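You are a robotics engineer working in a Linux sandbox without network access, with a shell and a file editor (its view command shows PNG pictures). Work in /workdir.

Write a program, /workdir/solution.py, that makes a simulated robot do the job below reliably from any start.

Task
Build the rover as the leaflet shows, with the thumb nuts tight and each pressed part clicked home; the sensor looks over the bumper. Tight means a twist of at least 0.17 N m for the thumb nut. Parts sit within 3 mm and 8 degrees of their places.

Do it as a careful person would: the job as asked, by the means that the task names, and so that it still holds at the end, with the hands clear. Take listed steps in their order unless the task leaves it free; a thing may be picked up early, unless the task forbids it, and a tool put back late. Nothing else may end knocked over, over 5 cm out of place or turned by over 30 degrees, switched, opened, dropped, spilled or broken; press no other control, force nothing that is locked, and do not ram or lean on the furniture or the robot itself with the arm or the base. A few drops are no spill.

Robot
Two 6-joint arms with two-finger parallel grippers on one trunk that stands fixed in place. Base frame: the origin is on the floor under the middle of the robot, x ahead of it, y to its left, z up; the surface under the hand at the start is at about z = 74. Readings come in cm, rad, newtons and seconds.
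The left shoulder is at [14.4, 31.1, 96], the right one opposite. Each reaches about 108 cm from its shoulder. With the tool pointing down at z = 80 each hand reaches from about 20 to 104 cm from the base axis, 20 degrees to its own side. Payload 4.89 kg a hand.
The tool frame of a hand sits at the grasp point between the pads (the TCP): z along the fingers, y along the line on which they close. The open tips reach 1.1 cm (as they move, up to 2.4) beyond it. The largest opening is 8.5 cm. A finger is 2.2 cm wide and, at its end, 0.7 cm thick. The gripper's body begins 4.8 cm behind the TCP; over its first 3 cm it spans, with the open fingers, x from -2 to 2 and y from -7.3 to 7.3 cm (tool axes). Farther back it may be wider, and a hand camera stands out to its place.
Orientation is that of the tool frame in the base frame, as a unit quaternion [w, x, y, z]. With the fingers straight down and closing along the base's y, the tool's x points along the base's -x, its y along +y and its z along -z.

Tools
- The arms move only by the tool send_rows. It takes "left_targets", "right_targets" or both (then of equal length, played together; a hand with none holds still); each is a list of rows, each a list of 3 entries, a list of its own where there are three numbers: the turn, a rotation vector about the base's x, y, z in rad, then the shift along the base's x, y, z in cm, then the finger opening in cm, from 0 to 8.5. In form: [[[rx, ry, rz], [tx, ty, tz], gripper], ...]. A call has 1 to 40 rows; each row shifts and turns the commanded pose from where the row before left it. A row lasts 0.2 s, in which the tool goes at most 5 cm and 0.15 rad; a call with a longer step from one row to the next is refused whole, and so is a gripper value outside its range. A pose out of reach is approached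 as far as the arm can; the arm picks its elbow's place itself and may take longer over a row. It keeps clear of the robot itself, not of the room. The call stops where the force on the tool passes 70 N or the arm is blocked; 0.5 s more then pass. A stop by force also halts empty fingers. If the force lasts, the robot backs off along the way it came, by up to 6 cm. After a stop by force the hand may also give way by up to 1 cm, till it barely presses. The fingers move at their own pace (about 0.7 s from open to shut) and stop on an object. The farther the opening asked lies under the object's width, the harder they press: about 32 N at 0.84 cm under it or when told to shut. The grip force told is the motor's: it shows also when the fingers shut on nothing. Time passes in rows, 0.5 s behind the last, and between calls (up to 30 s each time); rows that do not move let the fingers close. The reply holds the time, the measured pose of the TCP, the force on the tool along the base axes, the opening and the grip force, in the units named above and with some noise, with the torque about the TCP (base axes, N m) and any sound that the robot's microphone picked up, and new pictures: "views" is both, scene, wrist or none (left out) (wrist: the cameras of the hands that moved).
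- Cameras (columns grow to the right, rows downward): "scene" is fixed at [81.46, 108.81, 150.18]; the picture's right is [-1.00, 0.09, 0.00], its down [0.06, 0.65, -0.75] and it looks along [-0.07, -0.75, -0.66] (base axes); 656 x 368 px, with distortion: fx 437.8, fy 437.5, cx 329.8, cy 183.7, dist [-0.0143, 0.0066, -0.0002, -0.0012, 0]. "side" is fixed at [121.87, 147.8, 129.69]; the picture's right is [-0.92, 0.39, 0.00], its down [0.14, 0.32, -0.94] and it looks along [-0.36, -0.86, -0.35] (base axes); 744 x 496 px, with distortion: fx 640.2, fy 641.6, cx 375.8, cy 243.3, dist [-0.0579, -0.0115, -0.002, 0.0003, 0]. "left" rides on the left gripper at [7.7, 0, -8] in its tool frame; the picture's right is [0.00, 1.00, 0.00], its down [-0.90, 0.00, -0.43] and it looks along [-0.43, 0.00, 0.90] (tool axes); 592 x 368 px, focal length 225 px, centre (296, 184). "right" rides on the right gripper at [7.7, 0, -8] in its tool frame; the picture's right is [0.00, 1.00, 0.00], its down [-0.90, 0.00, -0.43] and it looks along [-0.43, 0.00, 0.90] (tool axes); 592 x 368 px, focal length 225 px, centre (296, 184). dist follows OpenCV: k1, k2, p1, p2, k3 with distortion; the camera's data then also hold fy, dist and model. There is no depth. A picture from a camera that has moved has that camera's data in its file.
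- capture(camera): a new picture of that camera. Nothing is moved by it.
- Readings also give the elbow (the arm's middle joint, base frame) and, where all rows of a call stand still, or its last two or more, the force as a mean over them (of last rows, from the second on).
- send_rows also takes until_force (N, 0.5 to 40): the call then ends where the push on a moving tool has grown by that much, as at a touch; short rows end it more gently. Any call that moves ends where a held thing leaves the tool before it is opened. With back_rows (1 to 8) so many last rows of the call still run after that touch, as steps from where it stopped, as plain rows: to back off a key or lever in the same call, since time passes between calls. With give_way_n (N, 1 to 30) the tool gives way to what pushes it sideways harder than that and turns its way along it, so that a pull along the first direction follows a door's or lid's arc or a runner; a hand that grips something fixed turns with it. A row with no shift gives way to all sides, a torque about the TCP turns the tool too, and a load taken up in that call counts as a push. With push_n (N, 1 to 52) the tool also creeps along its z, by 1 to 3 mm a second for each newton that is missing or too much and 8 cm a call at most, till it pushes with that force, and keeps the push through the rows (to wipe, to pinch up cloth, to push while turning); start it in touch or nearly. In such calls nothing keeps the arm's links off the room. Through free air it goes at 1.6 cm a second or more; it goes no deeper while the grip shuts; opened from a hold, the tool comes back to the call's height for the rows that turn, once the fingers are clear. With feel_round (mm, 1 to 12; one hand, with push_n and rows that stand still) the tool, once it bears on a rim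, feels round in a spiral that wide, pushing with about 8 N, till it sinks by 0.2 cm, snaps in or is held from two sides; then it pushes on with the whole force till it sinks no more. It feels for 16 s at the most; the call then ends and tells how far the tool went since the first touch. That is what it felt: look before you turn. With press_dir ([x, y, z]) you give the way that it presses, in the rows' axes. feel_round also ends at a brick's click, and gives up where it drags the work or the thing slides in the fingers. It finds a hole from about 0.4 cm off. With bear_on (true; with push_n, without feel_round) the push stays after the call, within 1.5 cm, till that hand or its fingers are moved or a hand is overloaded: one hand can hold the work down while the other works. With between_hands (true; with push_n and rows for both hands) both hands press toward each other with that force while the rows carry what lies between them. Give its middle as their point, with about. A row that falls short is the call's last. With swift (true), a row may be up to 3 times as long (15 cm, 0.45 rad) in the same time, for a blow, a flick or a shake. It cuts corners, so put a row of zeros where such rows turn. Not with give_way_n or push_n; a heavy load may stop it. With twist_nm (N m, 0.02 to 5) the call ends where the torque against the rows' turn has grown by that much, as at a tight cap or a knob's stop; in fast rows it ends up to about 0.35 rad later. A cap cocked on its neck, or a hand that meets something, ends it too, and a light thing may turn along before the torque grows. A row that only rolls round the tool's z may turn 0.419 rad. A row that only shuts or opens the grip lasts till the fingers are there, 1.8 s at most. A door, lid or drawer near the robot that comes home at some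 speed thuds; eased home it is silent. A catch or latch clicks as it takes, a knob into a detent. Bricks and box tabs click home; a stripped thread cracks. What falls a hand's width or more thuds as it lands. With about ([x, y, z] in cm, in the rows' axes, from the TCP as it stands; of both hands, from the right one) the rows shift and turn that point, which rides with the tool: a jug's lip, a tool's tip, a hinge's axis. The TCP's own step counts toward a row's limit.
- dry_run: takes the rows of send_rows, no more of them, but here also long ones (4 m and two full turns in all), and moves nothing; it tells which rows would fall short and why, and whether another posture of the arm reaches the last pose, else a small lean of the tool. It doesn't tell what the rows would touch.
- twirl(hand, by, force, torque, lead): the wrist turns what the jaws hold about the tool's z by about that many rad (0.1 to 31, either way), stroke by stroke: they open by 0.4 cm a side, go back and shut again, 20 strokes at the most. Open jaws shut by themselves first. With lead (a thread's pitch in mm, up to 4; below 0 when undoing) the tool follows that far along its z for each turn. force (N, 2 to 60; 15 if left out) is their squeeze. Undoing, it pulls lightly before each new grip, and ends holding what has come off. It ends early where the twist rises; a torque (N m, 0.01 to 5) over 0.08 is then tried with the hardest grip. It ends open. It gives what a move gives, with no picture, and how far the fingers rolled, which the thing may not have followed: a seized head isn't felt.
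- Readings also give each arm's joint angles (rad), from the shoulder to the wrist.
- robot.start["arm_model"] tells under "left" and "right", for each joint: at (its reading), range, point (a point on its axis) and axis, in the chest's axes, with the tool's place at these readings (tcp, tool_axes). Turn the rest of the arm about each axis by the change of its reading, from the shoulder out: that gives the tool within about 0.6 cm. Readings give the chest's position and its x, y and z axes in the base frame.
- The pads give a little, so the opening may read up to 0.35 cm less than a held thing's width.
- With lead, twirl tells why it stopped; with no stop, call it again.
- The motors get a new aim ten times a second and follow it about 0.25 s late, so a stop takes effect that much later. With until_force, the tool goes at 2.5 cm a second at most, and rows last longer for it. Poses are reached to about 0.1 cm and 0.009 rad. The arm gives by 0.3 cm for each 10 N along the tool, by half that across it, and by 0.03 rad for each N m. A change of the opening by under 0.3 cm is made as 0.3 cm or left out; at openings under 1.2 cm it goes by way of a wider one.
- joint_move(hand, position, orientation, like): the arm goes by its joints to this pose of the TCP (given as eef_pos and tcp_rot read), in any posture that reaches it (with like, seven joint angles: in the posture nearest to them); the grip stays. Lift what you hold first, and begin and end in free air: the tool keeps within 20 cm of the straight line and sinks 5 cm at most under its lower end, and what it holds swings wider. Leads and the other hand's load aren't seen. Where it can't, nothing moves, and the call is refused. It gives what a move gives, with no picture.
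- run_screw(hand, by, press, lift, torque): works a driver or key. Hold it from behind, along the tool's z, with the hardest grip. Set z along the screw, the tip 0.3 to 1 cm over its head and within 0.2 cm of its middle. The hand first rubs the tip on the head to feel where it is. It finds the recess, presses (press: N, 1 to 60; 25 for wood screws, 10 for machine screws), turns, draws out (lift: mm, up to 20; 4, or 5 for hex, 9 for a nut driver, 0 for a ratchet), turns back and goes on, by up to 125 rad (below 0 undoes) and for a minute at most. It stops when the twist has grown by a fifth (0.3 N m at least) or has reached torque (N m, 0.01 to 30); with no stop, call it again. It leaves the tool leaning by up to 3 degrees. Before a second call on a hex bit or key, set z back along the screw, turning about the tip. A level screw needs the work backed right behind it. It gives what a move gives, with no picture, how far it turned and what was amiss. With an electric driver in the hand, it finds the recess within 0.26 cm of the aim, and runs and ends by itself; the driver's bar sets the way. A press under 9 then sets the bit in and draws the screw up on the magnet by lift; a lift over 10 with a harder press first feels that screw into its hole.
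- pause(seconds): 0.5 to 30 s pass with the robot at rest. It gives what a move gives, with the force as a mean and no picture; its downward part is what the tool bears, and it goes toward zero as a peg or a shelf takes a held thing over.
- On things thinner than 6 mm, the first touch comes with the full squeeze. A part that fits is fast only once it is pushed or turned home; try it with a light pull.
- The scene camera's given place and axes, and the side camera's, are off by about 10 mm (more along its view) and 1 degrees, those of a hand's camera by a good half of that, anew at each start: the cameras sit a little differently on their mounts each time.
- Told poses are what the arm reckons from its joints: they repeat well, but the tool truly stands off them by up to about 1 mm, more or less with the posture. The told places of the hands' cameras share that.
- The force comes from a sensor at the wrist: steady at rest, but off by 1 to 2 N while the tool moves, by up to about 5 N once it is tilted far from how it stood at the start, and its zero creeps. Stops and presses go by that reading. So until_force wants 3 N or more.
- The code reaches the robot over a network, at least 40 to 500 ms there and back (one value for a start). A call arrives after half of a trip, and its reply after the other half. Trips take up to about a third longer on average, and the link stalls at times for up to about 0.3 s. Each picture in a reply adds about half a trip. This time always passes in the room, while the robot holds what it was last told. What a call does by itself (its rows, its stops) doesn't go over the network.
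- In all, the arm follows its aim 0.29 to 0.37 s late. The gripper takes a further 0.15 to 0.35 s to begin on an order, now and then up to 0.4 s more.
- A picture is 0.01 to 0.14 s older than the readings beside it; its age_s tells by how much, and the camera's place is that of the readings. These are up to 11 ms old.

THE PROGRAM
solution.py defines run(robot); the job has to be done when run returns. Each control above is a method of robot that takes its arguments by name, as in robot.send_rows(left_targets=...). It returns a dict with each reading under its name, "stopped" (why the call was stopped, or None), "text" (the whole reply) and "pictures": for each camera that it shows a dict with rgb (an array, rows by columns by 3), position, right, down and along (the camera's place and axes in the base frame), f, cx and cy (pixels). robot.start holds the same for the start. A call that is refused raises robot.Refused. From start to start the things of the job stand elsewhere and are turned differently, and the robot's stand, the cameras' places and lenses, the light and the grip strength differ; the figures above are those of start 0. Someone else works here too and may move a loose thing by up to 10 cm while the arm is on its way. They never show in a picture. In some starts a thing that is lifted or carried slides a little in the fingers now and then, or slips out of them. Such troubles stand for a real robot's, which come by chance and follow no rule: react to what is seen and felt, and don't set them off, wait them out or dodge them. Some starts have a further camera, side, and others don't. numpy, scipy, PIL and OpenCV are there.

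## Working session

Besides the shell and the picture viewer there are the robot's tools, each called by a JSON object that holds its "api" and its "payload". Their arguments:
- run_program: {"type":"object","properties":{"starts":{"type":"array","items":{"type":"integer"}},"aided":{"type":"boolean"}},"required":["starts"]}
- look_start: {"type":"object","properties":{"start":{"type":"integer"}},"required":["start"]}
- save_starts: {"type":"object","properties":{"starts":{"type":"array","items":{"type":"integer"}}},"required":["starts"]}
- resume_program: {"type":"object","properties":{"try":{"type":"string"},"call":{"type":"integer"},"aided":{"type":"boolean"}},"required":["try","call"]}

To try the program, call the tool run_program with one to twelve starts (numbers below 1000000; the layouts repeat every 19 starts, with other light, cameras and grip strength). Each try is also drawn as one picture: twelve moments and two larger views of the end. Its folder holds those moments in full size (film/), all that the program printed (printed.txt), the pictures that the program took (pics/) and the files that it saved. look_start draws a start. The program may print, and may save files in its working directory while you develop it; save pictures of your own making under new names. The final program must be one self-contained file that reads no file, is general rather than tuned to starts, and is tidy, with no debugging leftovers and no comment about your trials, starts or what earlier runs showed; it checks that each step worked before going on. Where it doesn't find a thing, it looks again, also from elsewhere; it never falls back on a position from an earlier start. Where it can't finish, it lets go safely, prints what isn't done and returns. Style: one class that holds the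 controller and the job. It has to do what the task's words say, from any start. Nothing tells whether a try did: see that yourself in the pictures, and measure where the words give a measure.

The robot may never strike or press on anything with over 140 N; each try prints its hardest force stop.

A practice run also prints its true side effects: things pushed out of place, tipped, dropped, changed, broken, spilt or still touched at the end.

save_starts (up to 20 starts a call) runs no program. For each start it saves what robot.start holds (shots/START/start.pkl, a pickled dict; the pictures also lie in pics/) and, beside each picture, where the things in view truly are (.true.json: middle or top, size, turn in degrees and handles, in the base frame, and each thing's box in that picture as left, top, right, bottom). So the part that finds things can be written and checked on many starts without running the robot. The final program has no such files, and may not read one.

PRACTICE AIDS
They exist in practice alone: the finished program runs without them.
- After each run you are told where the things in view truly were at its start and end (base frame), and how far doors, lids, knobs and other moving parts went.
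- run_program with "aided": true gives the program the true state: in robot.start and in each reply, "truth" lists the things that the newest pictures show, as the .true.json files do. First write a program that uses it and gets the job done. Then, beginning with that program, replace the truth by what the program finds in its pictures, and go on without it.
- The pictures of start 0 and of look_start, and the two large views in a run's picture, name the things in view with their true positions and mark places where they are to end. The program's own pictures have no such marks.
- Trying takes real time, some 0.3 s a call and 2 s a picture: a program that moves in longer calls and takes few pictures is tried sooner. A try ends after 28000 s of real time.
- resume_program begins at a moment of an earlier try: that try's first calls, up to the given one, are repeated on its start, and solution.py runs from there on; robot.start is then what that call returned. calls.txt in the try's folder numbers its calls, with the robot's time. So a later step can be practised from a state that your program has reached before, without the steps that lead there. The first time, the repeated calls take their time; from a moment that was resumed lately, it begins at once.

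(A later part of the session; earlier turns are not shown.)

View /tmp/a.png

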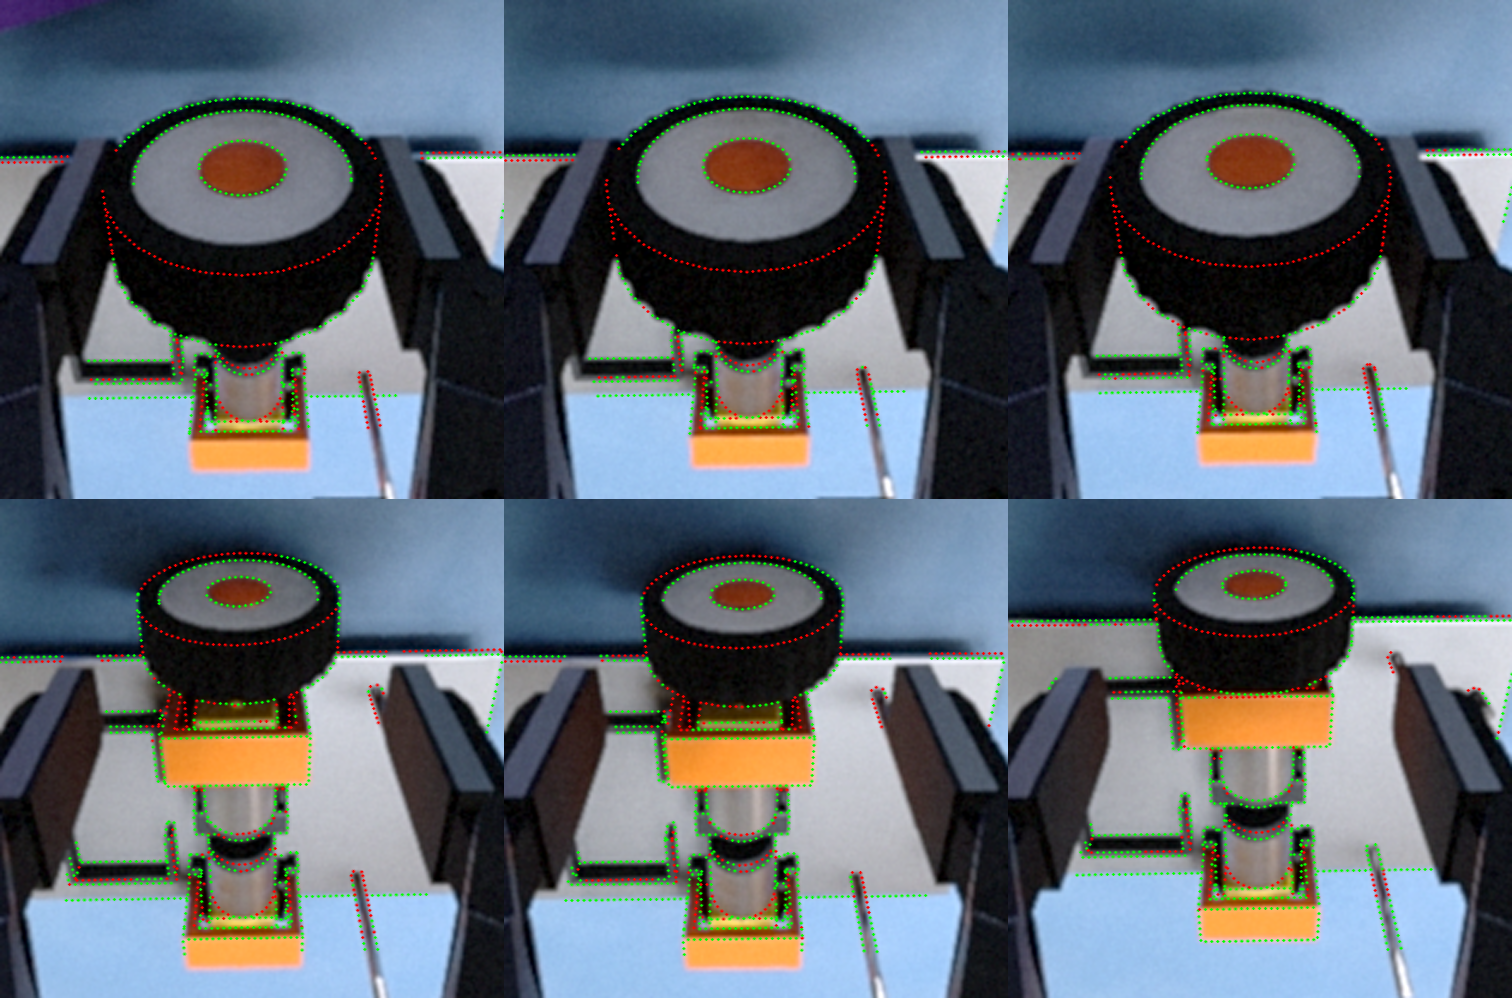

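```bash
cd /workdir && wc -l src/*.py && cat src/a_geo.py src/b_parts.py
```

```text
  182 src/a_geo.py
  193 src/b_parts.py
  511 src/c_vision.py
  250 src/d_arm.py
  705 src/f_job.py
 1841 total
"""Builds the practice rover with the left hand, step by step as its leaflet shows.

Lengths are in cm and angles in rad. Poses are 4 x 4 transforms in the robot's base frame.
Each part is a union of coloured convex solids. That model is matched to the pictures of the
hand camera, first by its colours and then by its edges, and it also serves to plan grips.
"""
from functools import lru_cache
from itertools import product
from types import SimpleNamespace as Record

import cv2
import numpy as np
from numpy.linalg import inv as inverse
from scipy.spatial.transform import Rotation

X, Y, Z = np.eye(3)
TURN = 2 * np.pi
TABLE_HEIGHT = 74.0


# ------------------------------------------------------------------------------------ frames

def unit(vector):
    return np.asarray(vector, float) / np.linalg.norm(vector)


def frame(shift=(0, 0, 0), turn=(0, 0, 0)):
    """Transform from a shift and a rotation vector."""
    pose = np.eye(4)
    pose[:3, :3] = Rotation.from_rotvec(np.asarray(turn, float)).as_matrix()
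    pose[:3, 3] = shift
    return pose


def upright(x, y, z, yaw=0.0):
    return frame((x, y, z), yaw * Z)


def apply(pose, points):
    return np.asarray(points, float) @ pose[:3, :3].T + pose[:3, 3]


def shifted(pose, shift):
    result = pose.copy()
    result[:3, 3] += shift
    return result


def turn_of(pose):
    return Rotation.from_matrix(pose[:3, :3]).as_rotvec()


def turn_between(a, b):
    """The shortest rotation vector that takes direction a to direction b."""
    axis = np.cross(a, b)
    sine = np.linalg.norm(axis)
    return axis * np.arctan2(sine, np.dot(a, b)) / max(sine, 1e-9)


def distance(a, b):
    return float(np.linalg.norm(a[:3, 3] - b[:3, 3]))


def heading(vector):
    return float(np.arctan2(vector[1], vector[0]))


def along(angle):
    return np.array([np.cos(angle), np.sin(angle), 0.0])


def wrap(angle, period=TURN):
    return (angle + period / 2) % period - period / 2


# ------------------------------------------------------------------------------------ shapes

def outline(width, depth, radius):
    """Corners of a rectangle with rounded corners."""
    points = []
    for k, (sx, sy) in enumerate(((1, 1), (-1, 1), (-1, -1), (1, -1))):
        for a in (k + np.linspace(0, 1, 5 if radius else 1)) * TURN / 4:
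            points.append((sx * (width / 2 - radius) + radius * np.cos(a),
                           sy * (depth / 2 - radius) + radius * np.sin(a)))
    return np.array(points)


def span(limits):
    return (-limits, limits) if np.isscalar(limits) else limits


def block(colour, x, y, z, radius=0.0, bevel=0.0):
    """Box within the limits (one number means plus and minus), with round corners and a bevel."""
    x, y, z = span(x), span(y), span(z)
    rings = []
    for height, inset in [(z[0], 0), (z[1] - bevel, 0)] + [(z[1], bevel)] * (bevel > 0):
        ring = outline(np.ptp(x) - 2 * inset, np.ptp(y) - 2 * inset, radius and radius - inset)
        rings.append(np.c_[ring + [np.mean(x), np.mean(y)], np.full(len(ring), height)])
    return colour, np.array(rings)


def turned(colour, profile, at=(0, 0, 0), axis=2, sides=20):
    """Solid of revolution from (height, radius) pairs along one of the axes."""
    a = np.arange(sides) * TURN / sides
    rings = np.array([np.c_[r * np.cos(a), r * np.sin(a), np.full(sides, h)] for h, r in profile])
    return colour, np.roll(rings, axis + 1, axis=2) + at


def peg(colour, x, y, z, radius, bevel=0.1):
    profile = [(z[0], radius), (z[1] - bevel, radius), (z[1], radius - bevel)]
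    return turned(colour, profile, (x, y, 0), sides=12)


def spot(colour, x, y, z, radius):
    return turned(colour, [(z - 0.004, radius), (z + 0.004, radius)], (x, y, 0), sides=16)


def moved(pose, solid):
    return solid[0], apply(pose, solid[1])


def make_shape(*solids):
    """Planes (for rays and distances) and edges (for fitting) of a union of convex solids."""
    planes, ends, faces, owner, first = [], [], [], [], [0]
    for index, (_, rings) in enumerate(solids):
        m, n, _ = rings.shape
        after = np.roll(rings, -1, axis=1)
        caps = [np.cross(rings[i] - rings[i, 0], after[i] - rings[i, 0]).sum(0) for i in (0, -1)]
        normal = np.vstack([np.cross(after[1:] - rings[:-1], rings[1:] - after[:-1]).reshape(-1, 3), caps])
        point = np.vstack([rings[:-1].reshape(-1, 3), rings[0, 0], rings[-1, 0]])
        normal /= np.linalg.norm(normal, axis=1, keepdims=True)
        normal *= np.sign((normal * (point - rings.mean((0, 1)))).sum(1))[:, None]
        side = first[-1] + np.arange((m - 1) * n).reshape(m - 1, n)
        stack = np.vstack([np.full(n, side.max() + 1), side, np.full(n, side.max() + 2)])
        planes.append(np.c_[normal, (normal * point).sum(1)])
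        ends += [np.stack([rings, after], 2).reshape(-1, 2, 3),
                 np.stack([rings[:-1], rings[1:]], 2).reshape(-1, 2, 3)]
        faces += [np.c_[stack[:-1].ravel(), stack[1:].ravel()],
                  np.c_[side.ravel(), np.roll(side, 1, axis=1).ravel()]]
        owner += [index] * ((2 * m - 1) * n)
        first.append(first[-1] + len(normal))
    planes, ends, faces = np.vstack(planes), np.vstack(ends), np.vstack(faces)
    middles = np.array([rings.mean((0, 1)) for _, rings in solids])
    radii = [np.linalg.norm(rings - middle, axis=2).max() for (_, rings), middle in zip(solids, middles)]
    low, high = ends.min((0, 1)), ends.max((0, 1))
    return Record(rings=[rings for _, rings in solids], planes=planes, first=first, ends=ends, faces=faces,
                  owner=np.array(owner), sharp=np.prod(planes[faces, :3], axis=1).sum(1) < 0.5,
                  colours=np.array([colour for colour, _ in solids]), middles=middles, radii=np.array(radii),
                  corners=np.array(list(product(*zip(low, high)))), middle=(low + high) / 2,
                  radius=np.linalg.norm(high - low) / 2)


def cast(shape, origin, rays):
    """Distance, solid and plane of the first hit of each unit ray (inf, -1, -1 for a miss)."""
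    depth = np.full(len(rays), np.inf)
    solid, plane = np.full((2, len(rays)), -1)
    toward = shape.middles - origin
    near = (toward ** 2).sum(1) - (rays @ toward.T) ** 2 < shape.radii ** 2
    room = shape.planes[:, 3] - shape.planes[:, :3] @ origin
    for k in np.flatnonzero(near.any(0)):
        which, own = np.flatnonzero(near[:, k]), slice(*shape.first[k:k + 2])
        slope = rays[which] @ shape.planes[own, :3].T + 1e-12
        run = room[own] / slope
        entries = np.where(slope < 0, run, -np.inf)
        entry = entries.max(1)
        hit = (entry > 0) & (entry < np.where(slope > 0, run, np.inf).min(1)) & (entry < depth[which])
        which = which[hit]
        depth[which], solid[which], plane[which] = entry[hit], k, own.start + entries[hit].argmax(1)
    return depth, solid, plane


def room_around(thing, points, enough):
    """How far the nearest of the points keeps from the thing, up to the room that is enough."""
    shape = thing.shape
    points = apply(inverse(thing.pose), points)
    points = points[((points > shape.corners[0] - enough) & (points < shape.corners[-1] + enough)).all(1)]
    if not len(points):
        return enough
    outside = points @ shape.planes[:, :3].T - shape.planes[:, 3]
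    return min(enough, np.maximum.reduceat(outside, shape.first[:-1], axis=1).min())


# ------------------------------------------------------------------------------------ the parts

BLUE, BLACK, GREY, YELLOW, ORANGE, RED, GREEN, PURPLE, TEAL, WOOD, BRASS = range(11)
SIDES = (-1, 1)
STUDS = ((-4.6, -4.6), (4.6, -4.6), (0.0, 8.2))
DECK_Y, DECK_RISER = 1.7, 1.6
RACK_SLOTS = ((-2.75, 0, 3.62), (2.75, 0, 3.62))


def chassis_solids():
    """The origin lies on the table under the axle; the front is toward -y."""
    yield block(GREY, 5.95, (-8.68, 9.37), (1.22, 1.5))
    yield block(BLACK, 5.7, 1.25, (1.5, 1.65))
    yield block(BLACK, 0.52, 1.63, (1.5, 2.85))
    for x, y in STUDS:
        yield peg(GREY, x, y, (1.5, 6.93), 0.23)
    for s in SIDES:
        yield peg(GREY, 3.0 * s, -7.5, (1.5, 2.68), 0.29)
        yield block(BLACK, (5.7 * s, 5.95 * s), 1.25, (1.5, 2.1))
        yield block(BLACK, 1.08, (1.27 * s, 1.63 * s), (1.5, 2.36))
        yield block(BLACK, (3.63 * s, 3.88 * s), (2.63, 6.79), (1.5, 2.28))
        for y in (2.63, 6.54):
            yield block(BLACK, (1.44 * s, 3.63 * s), (y, y + 0.25), (1.5, 2.28))
        for t in SIDES:
            yield block(BLACK, (3.43 * s, 5.65 * s), (1.27 * t, 1.64 * t), (1.5, 2.66))
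            for x in (3.27, 5.49):
                yield block(BLACK, (x * s, (x + 0.26) * s), (1.64 * t, 2.13 * t), (1.5, 2.18))


def rack_solids():
    yield block(WOOD, 5.5, 4.0, (0, 0.6))
    for (x, _, _), s in product(RACK_SLOTS, SIDES):
        yield block(WOOD, (x + s, x + 1.35 * s), 1.65, (0.6, 1.7))
        yield block(WOOD, (x - 1, x + 1), (1.85 * s, 2.2 * s), (0.6, 1.25))


def wheel_solids():
    """The axle runs along x, with the cap toward +x."""
    return [turned(colour, [(x0, r), (x1, r)], axis=0, sides=28) for colour, x0, x1, r in (
        (BLACK, -0.85, 0.85, 2.8), (GREY, -0.86, 0.86, 2.2), (ORANGE, 0.86, 0.88, 0.9), (BLACK, -0.87, -0.86, 0.26))]


SHAPES = {
    'chassis': make_shape(*chassis_solids()),
    'motor': make_shape(
        block(YELLOW, (-0.63, 1.52), 1.2, (0, 2.4)),
        *[turned(colour, [(x0, r), (x1, r)], 1.2 * Z, axis=0) for colour, x0, x1, r in (
            (BLACK, -3.4, -3.08, 1.18), (GREY, -3.08, -0.63, 1.2),
            (BRASS, 1.52, 2.17, 0.5), (GREY, 2.17, 3.35, 0.2))]),
    'clip': make_shape(
        block(ORANGE, 0.9, 2.09, (2.73, 3.1)),
        *[block(ORANGE, 0.9, (1.74 * s, 2.09 * s), (0, 2.73)) for s in SIDES]),
    'wheel': make_shape(*wheel_solids()),
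    'rack': make_shape(*rack_solids()),
    'full rack': make_shape(
        *rack_solids(), *[moved(frame(slot), solid) for slot in RACK_SLOTS for solid in wheel_solids()[:2]]),
    'riser': make_shape(
        block(WOOD, 4.0, 6.0, (0, 0.5)), *[block(WOOD, 4.0, (3.6 * s, 4.8 * s), (0.5, DECK_RISER)) for s in SIDES]),
    'bumper': make_shape(block(RED, 5.58, 1.1, (0, 2.2), 0.5), *[spot(BLACK, 3.0 * s, 0, 0, 0.35) for s in SIDES]),
    'battery': make_shape(
        block(GREEN, 3.45, 1.67, (0, 2.2), 0.4, 0.2),
        block(GREY, 2.15, 1.17, (2.2, 2.204)),
        *[block(GREEN, (x - 0.33, x + 0.33), 0.67, (2.204, 2.208)) for x in (-1.05, 0, 1.05)]),
    'spacer': make_shape(turned(GREY, [(0, 0.8), (3.6, 0.8)]), *[spot(BLACK, 0, 0, z, 0.29) for z in (0, 3.6)]),
    'deck': make_shape(
        block(PURPLE, 5.8, 7.8, (0, 0.4), 0.8),
        block(BLACK, 2.0, (-0.3, 0.9), (0.4, 1.47), bevel=0.1),
        block(BLACK, 1.1, (-6.8, -6.2), (0.4, 1.25), bevel=0.1),
        peg(GREY, -4.2, 5.7, (0.4, 1.3), 0.6), peg(BRASS, 4.2, 5.7, (0.4, 1.33), 0.28),
        *[spot(BLACK, x, y - DECK_Y, 0.4, 0.32) for x, y in STUDS]),
    'nut': make_shape(
        turned(BRASS, [(0.3, 1.22), (1.2, 1.22)]), turned(BRASS, [(0, 0.7), (0.3, 0.7)]),
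        *[spot(BLACK, 0, 0, z, 0.25) for z in (0, 1.2)]),
    'sensor': make_shape(
        block(TEAL, 2.1, 0.8, (0, 2.8), 0.3),
        *[turned(colour, [(y0, r), (y1, r)], (1.15 * s, 0, 1.82), axis=1, sides=16) for s in SIDES
          for colour, y0, y1, r in ((GREY, -1.3, -0.8, 0.75), (BLACK, -1.305, -1.3, 0.59))]),
    'controller': make_shape(
        block(GREY, 2.8, 2.38, (0, 2.08), 0.27), block(BLACK, 2.18, (-0.19, 1.97), (2.08, 2.084)),
        *[spot(colour, x, -1.31, 2.08, 0.37) for colour, x in ((GREEN, -1.4), (BLACK, 0), (RED, 1.4))]),
    'antenna': make_shape(
        turned(BRASS, [(0, 1.05), (1.04, 1.05)]),
        turned(BLACK, [(1.04, 0.72), (3.26, 0.72), (3.78, 0.43)], sides=16),
        turned(BLACK, [(3.78, 0.43), (7.47, 0.33), (7.6, 0.2)], sides=16)),
    'beacon': make_shape(
        turned(BLACK, [(0, 1.14), (1.0, 1.14)]),
        turned(ORANGE, [(1.0, 1.09), (2.33, 1.09), (3.07, 0.88), (3.3, 0.3)])),
    'leaflet': make_shape(moved(frame(0.55 * Z, -0.51 * X), block(GREY, 21.0, (0, 1.0), (0, 29.7)))),
}
# The turns about their upright and about their x axis after which things look the same again.
YAW_PERIODS = {'chassis': TURN, 'deck': TURN, 'full rack': np.pi, 'bumper': np.pi, 'battery': np.pi, 'clip': np.pi,
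               'controller': TURN, 'sensor': TURN, 'motor': TURN, 'wheel': TURN,
               'beacon': 0, 'antenna': 0, 'nut': 0, 'spacer': 0}
ROLL_PERIODS = {'wheel': 1e-6, 'motor': TURN / 4, 'spacer': np.pi}


def make_thing(kind, pose):
    return Record(kind=kind, shape=SHAPES[kind], pose=pose, lost=False,
                  trusted=kind in ('leaflet', 'riser', 'full rack'))


def placed(thing, pose):
    """A trial copy of the thing at another pose."""
    return Record(kind=thing.kind, shape=thing.shape, pose=pose)


def centre_of(thing):
    return apply(thing.pose, thing.shape.middle)


def above_table(thing):
    return (thing.shape.ends[:, 0] @ thing.pose[2, :3]).min() + thing.pose[2, 3] - TABLE_HEIGHT


def grounded(thing):
    return shifted(thing.pose, -above_table(thing) * Z)


def stands(thing):
    return thing.pose[2, 2] > 0.98


def levelled(thing):
    """The thing's pose, tilted about its centre till it is upright or upside down."""
    tilt = turn_between(thing.pose[:3, 2], np.copysign(Z, thing.pose[2, 2]))
    return frame(centre_of(thing), tilt) @ frame(-centre_of(thing)) @ thing.pose


def righted(kind, pose, up):
    """Of the poses in which a part looks the same, the one whose top points most nearly up."""
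    x, y, z = up @ pose[:3, :3]
    period, middle = ROLL_PERIODS.get(kind, TURN), SHAPES[kind].middle
    roll = np.arctan2(-y, z) - wrap(np.arctan2(-y, z), period)
    spin = np.arctan2(y, x) if YAW_PERIODS[kind] == 0 and abs(z) < 0.9 else 0.0
    return pose @ frame(middle, spin * Z) @ frame(turn=roll * X) @ frame(-middle)


def among(thing, things):
    return any(thing is other for other in things)


def joined(things):
    """The things as one body, in the frame of the first."""
    home = inverse(things[0].pose)
    solids = [moved(home @ thing.pose, solid)
              for thing in things for solid in zip(thing.shape.colours, thing.shape.rings)]
    return Record(kind=things[0].kind, shape=make_shape(*solids), pose=things[0].pose)


@lru_cache(maxsize=None)
def surface(kind):
    """Points all over the surface of a kind of thing."""
    shape = SHAPES[kind]
    spacing = max(0.35, shape.radius / 22)
    points = []
    for rings in shape.rings:
        rings = np.array([rings[0] * 0 + rings[0].mean(0), *rings, rings[-1] * 0 + rings[-1].mean(0)])
        for a, b, c, d in zip(*[r.reshape(-1, 3) for side in (rings[:-1], rings[1:])
                                for r in (side, np.roll(side, 1, axis=1))]):
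            u, v = (np.linspace(0, 1, 2 + int(np.linalg.norm(sides, axis=1).max() / spacing))
                    for sides in ([a - b, c - d], [a - c, b - d]))
            near, far = a + np.outer(u, b - a), c + np.outer(u, d - c)
            points.append((near + v[:, None, None] * (far - near)).reshape(-1, 3))
    points = np.vstack(points)
    return points[np.unique(np.rint(points / (0.6 * spacing)), axis=0, return_index=True)[1]]


def cloud_of(things):
    return np.vstack([np.zeros((0, 3))] + [apply(thing.pose, surface(thing.kind)) for thing in things])


def finger_tip(gap):
    """How far the finger tips reach beyond the TCP at this opening."""
    return np.sqrt(5.61 ** 2 - (gap / 2 - 0.6) ** 2) - 3.16


def finger_solids(gap):
    half, tip = gap / 2, finger_tip(gap)
    root = tip - 3.75
    for s in SIDES:
        yield block(BLACK, 1.1, (half * s, (half + 0.7) * s), (root, tip))
        yield block(BLACK, 0.75, ((half + 0.7) * s, (half + 1.25) * s), (root, tip - 0.8))
        yield BLACK, np.array([block(BLACK, x, (inner * s, outer * s), (z, z))[1][0] for x, inner, outer, z in (
            (1.75, half, half + 1.7, root), (1.75, half * 0.9, half + 3.2, root - 1.4))])
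        yield BLACK, np.array([block(BLACK, x, (inner * s, outer * s), (z, z))[1][0] for x, inner, outer, z in (
            (1.9, half * 0.9, half + 3.2, root - 1.4), (1.9, 0.5, 6 + 0.16 * gap, -8.5))])


@lru_cache(maxsize=None)
def finger_shape(gap):
    return make_shape(*finger_solids(gap), block(BLACK, 2.0, 4.0, (-9.5, -4.8)))
```

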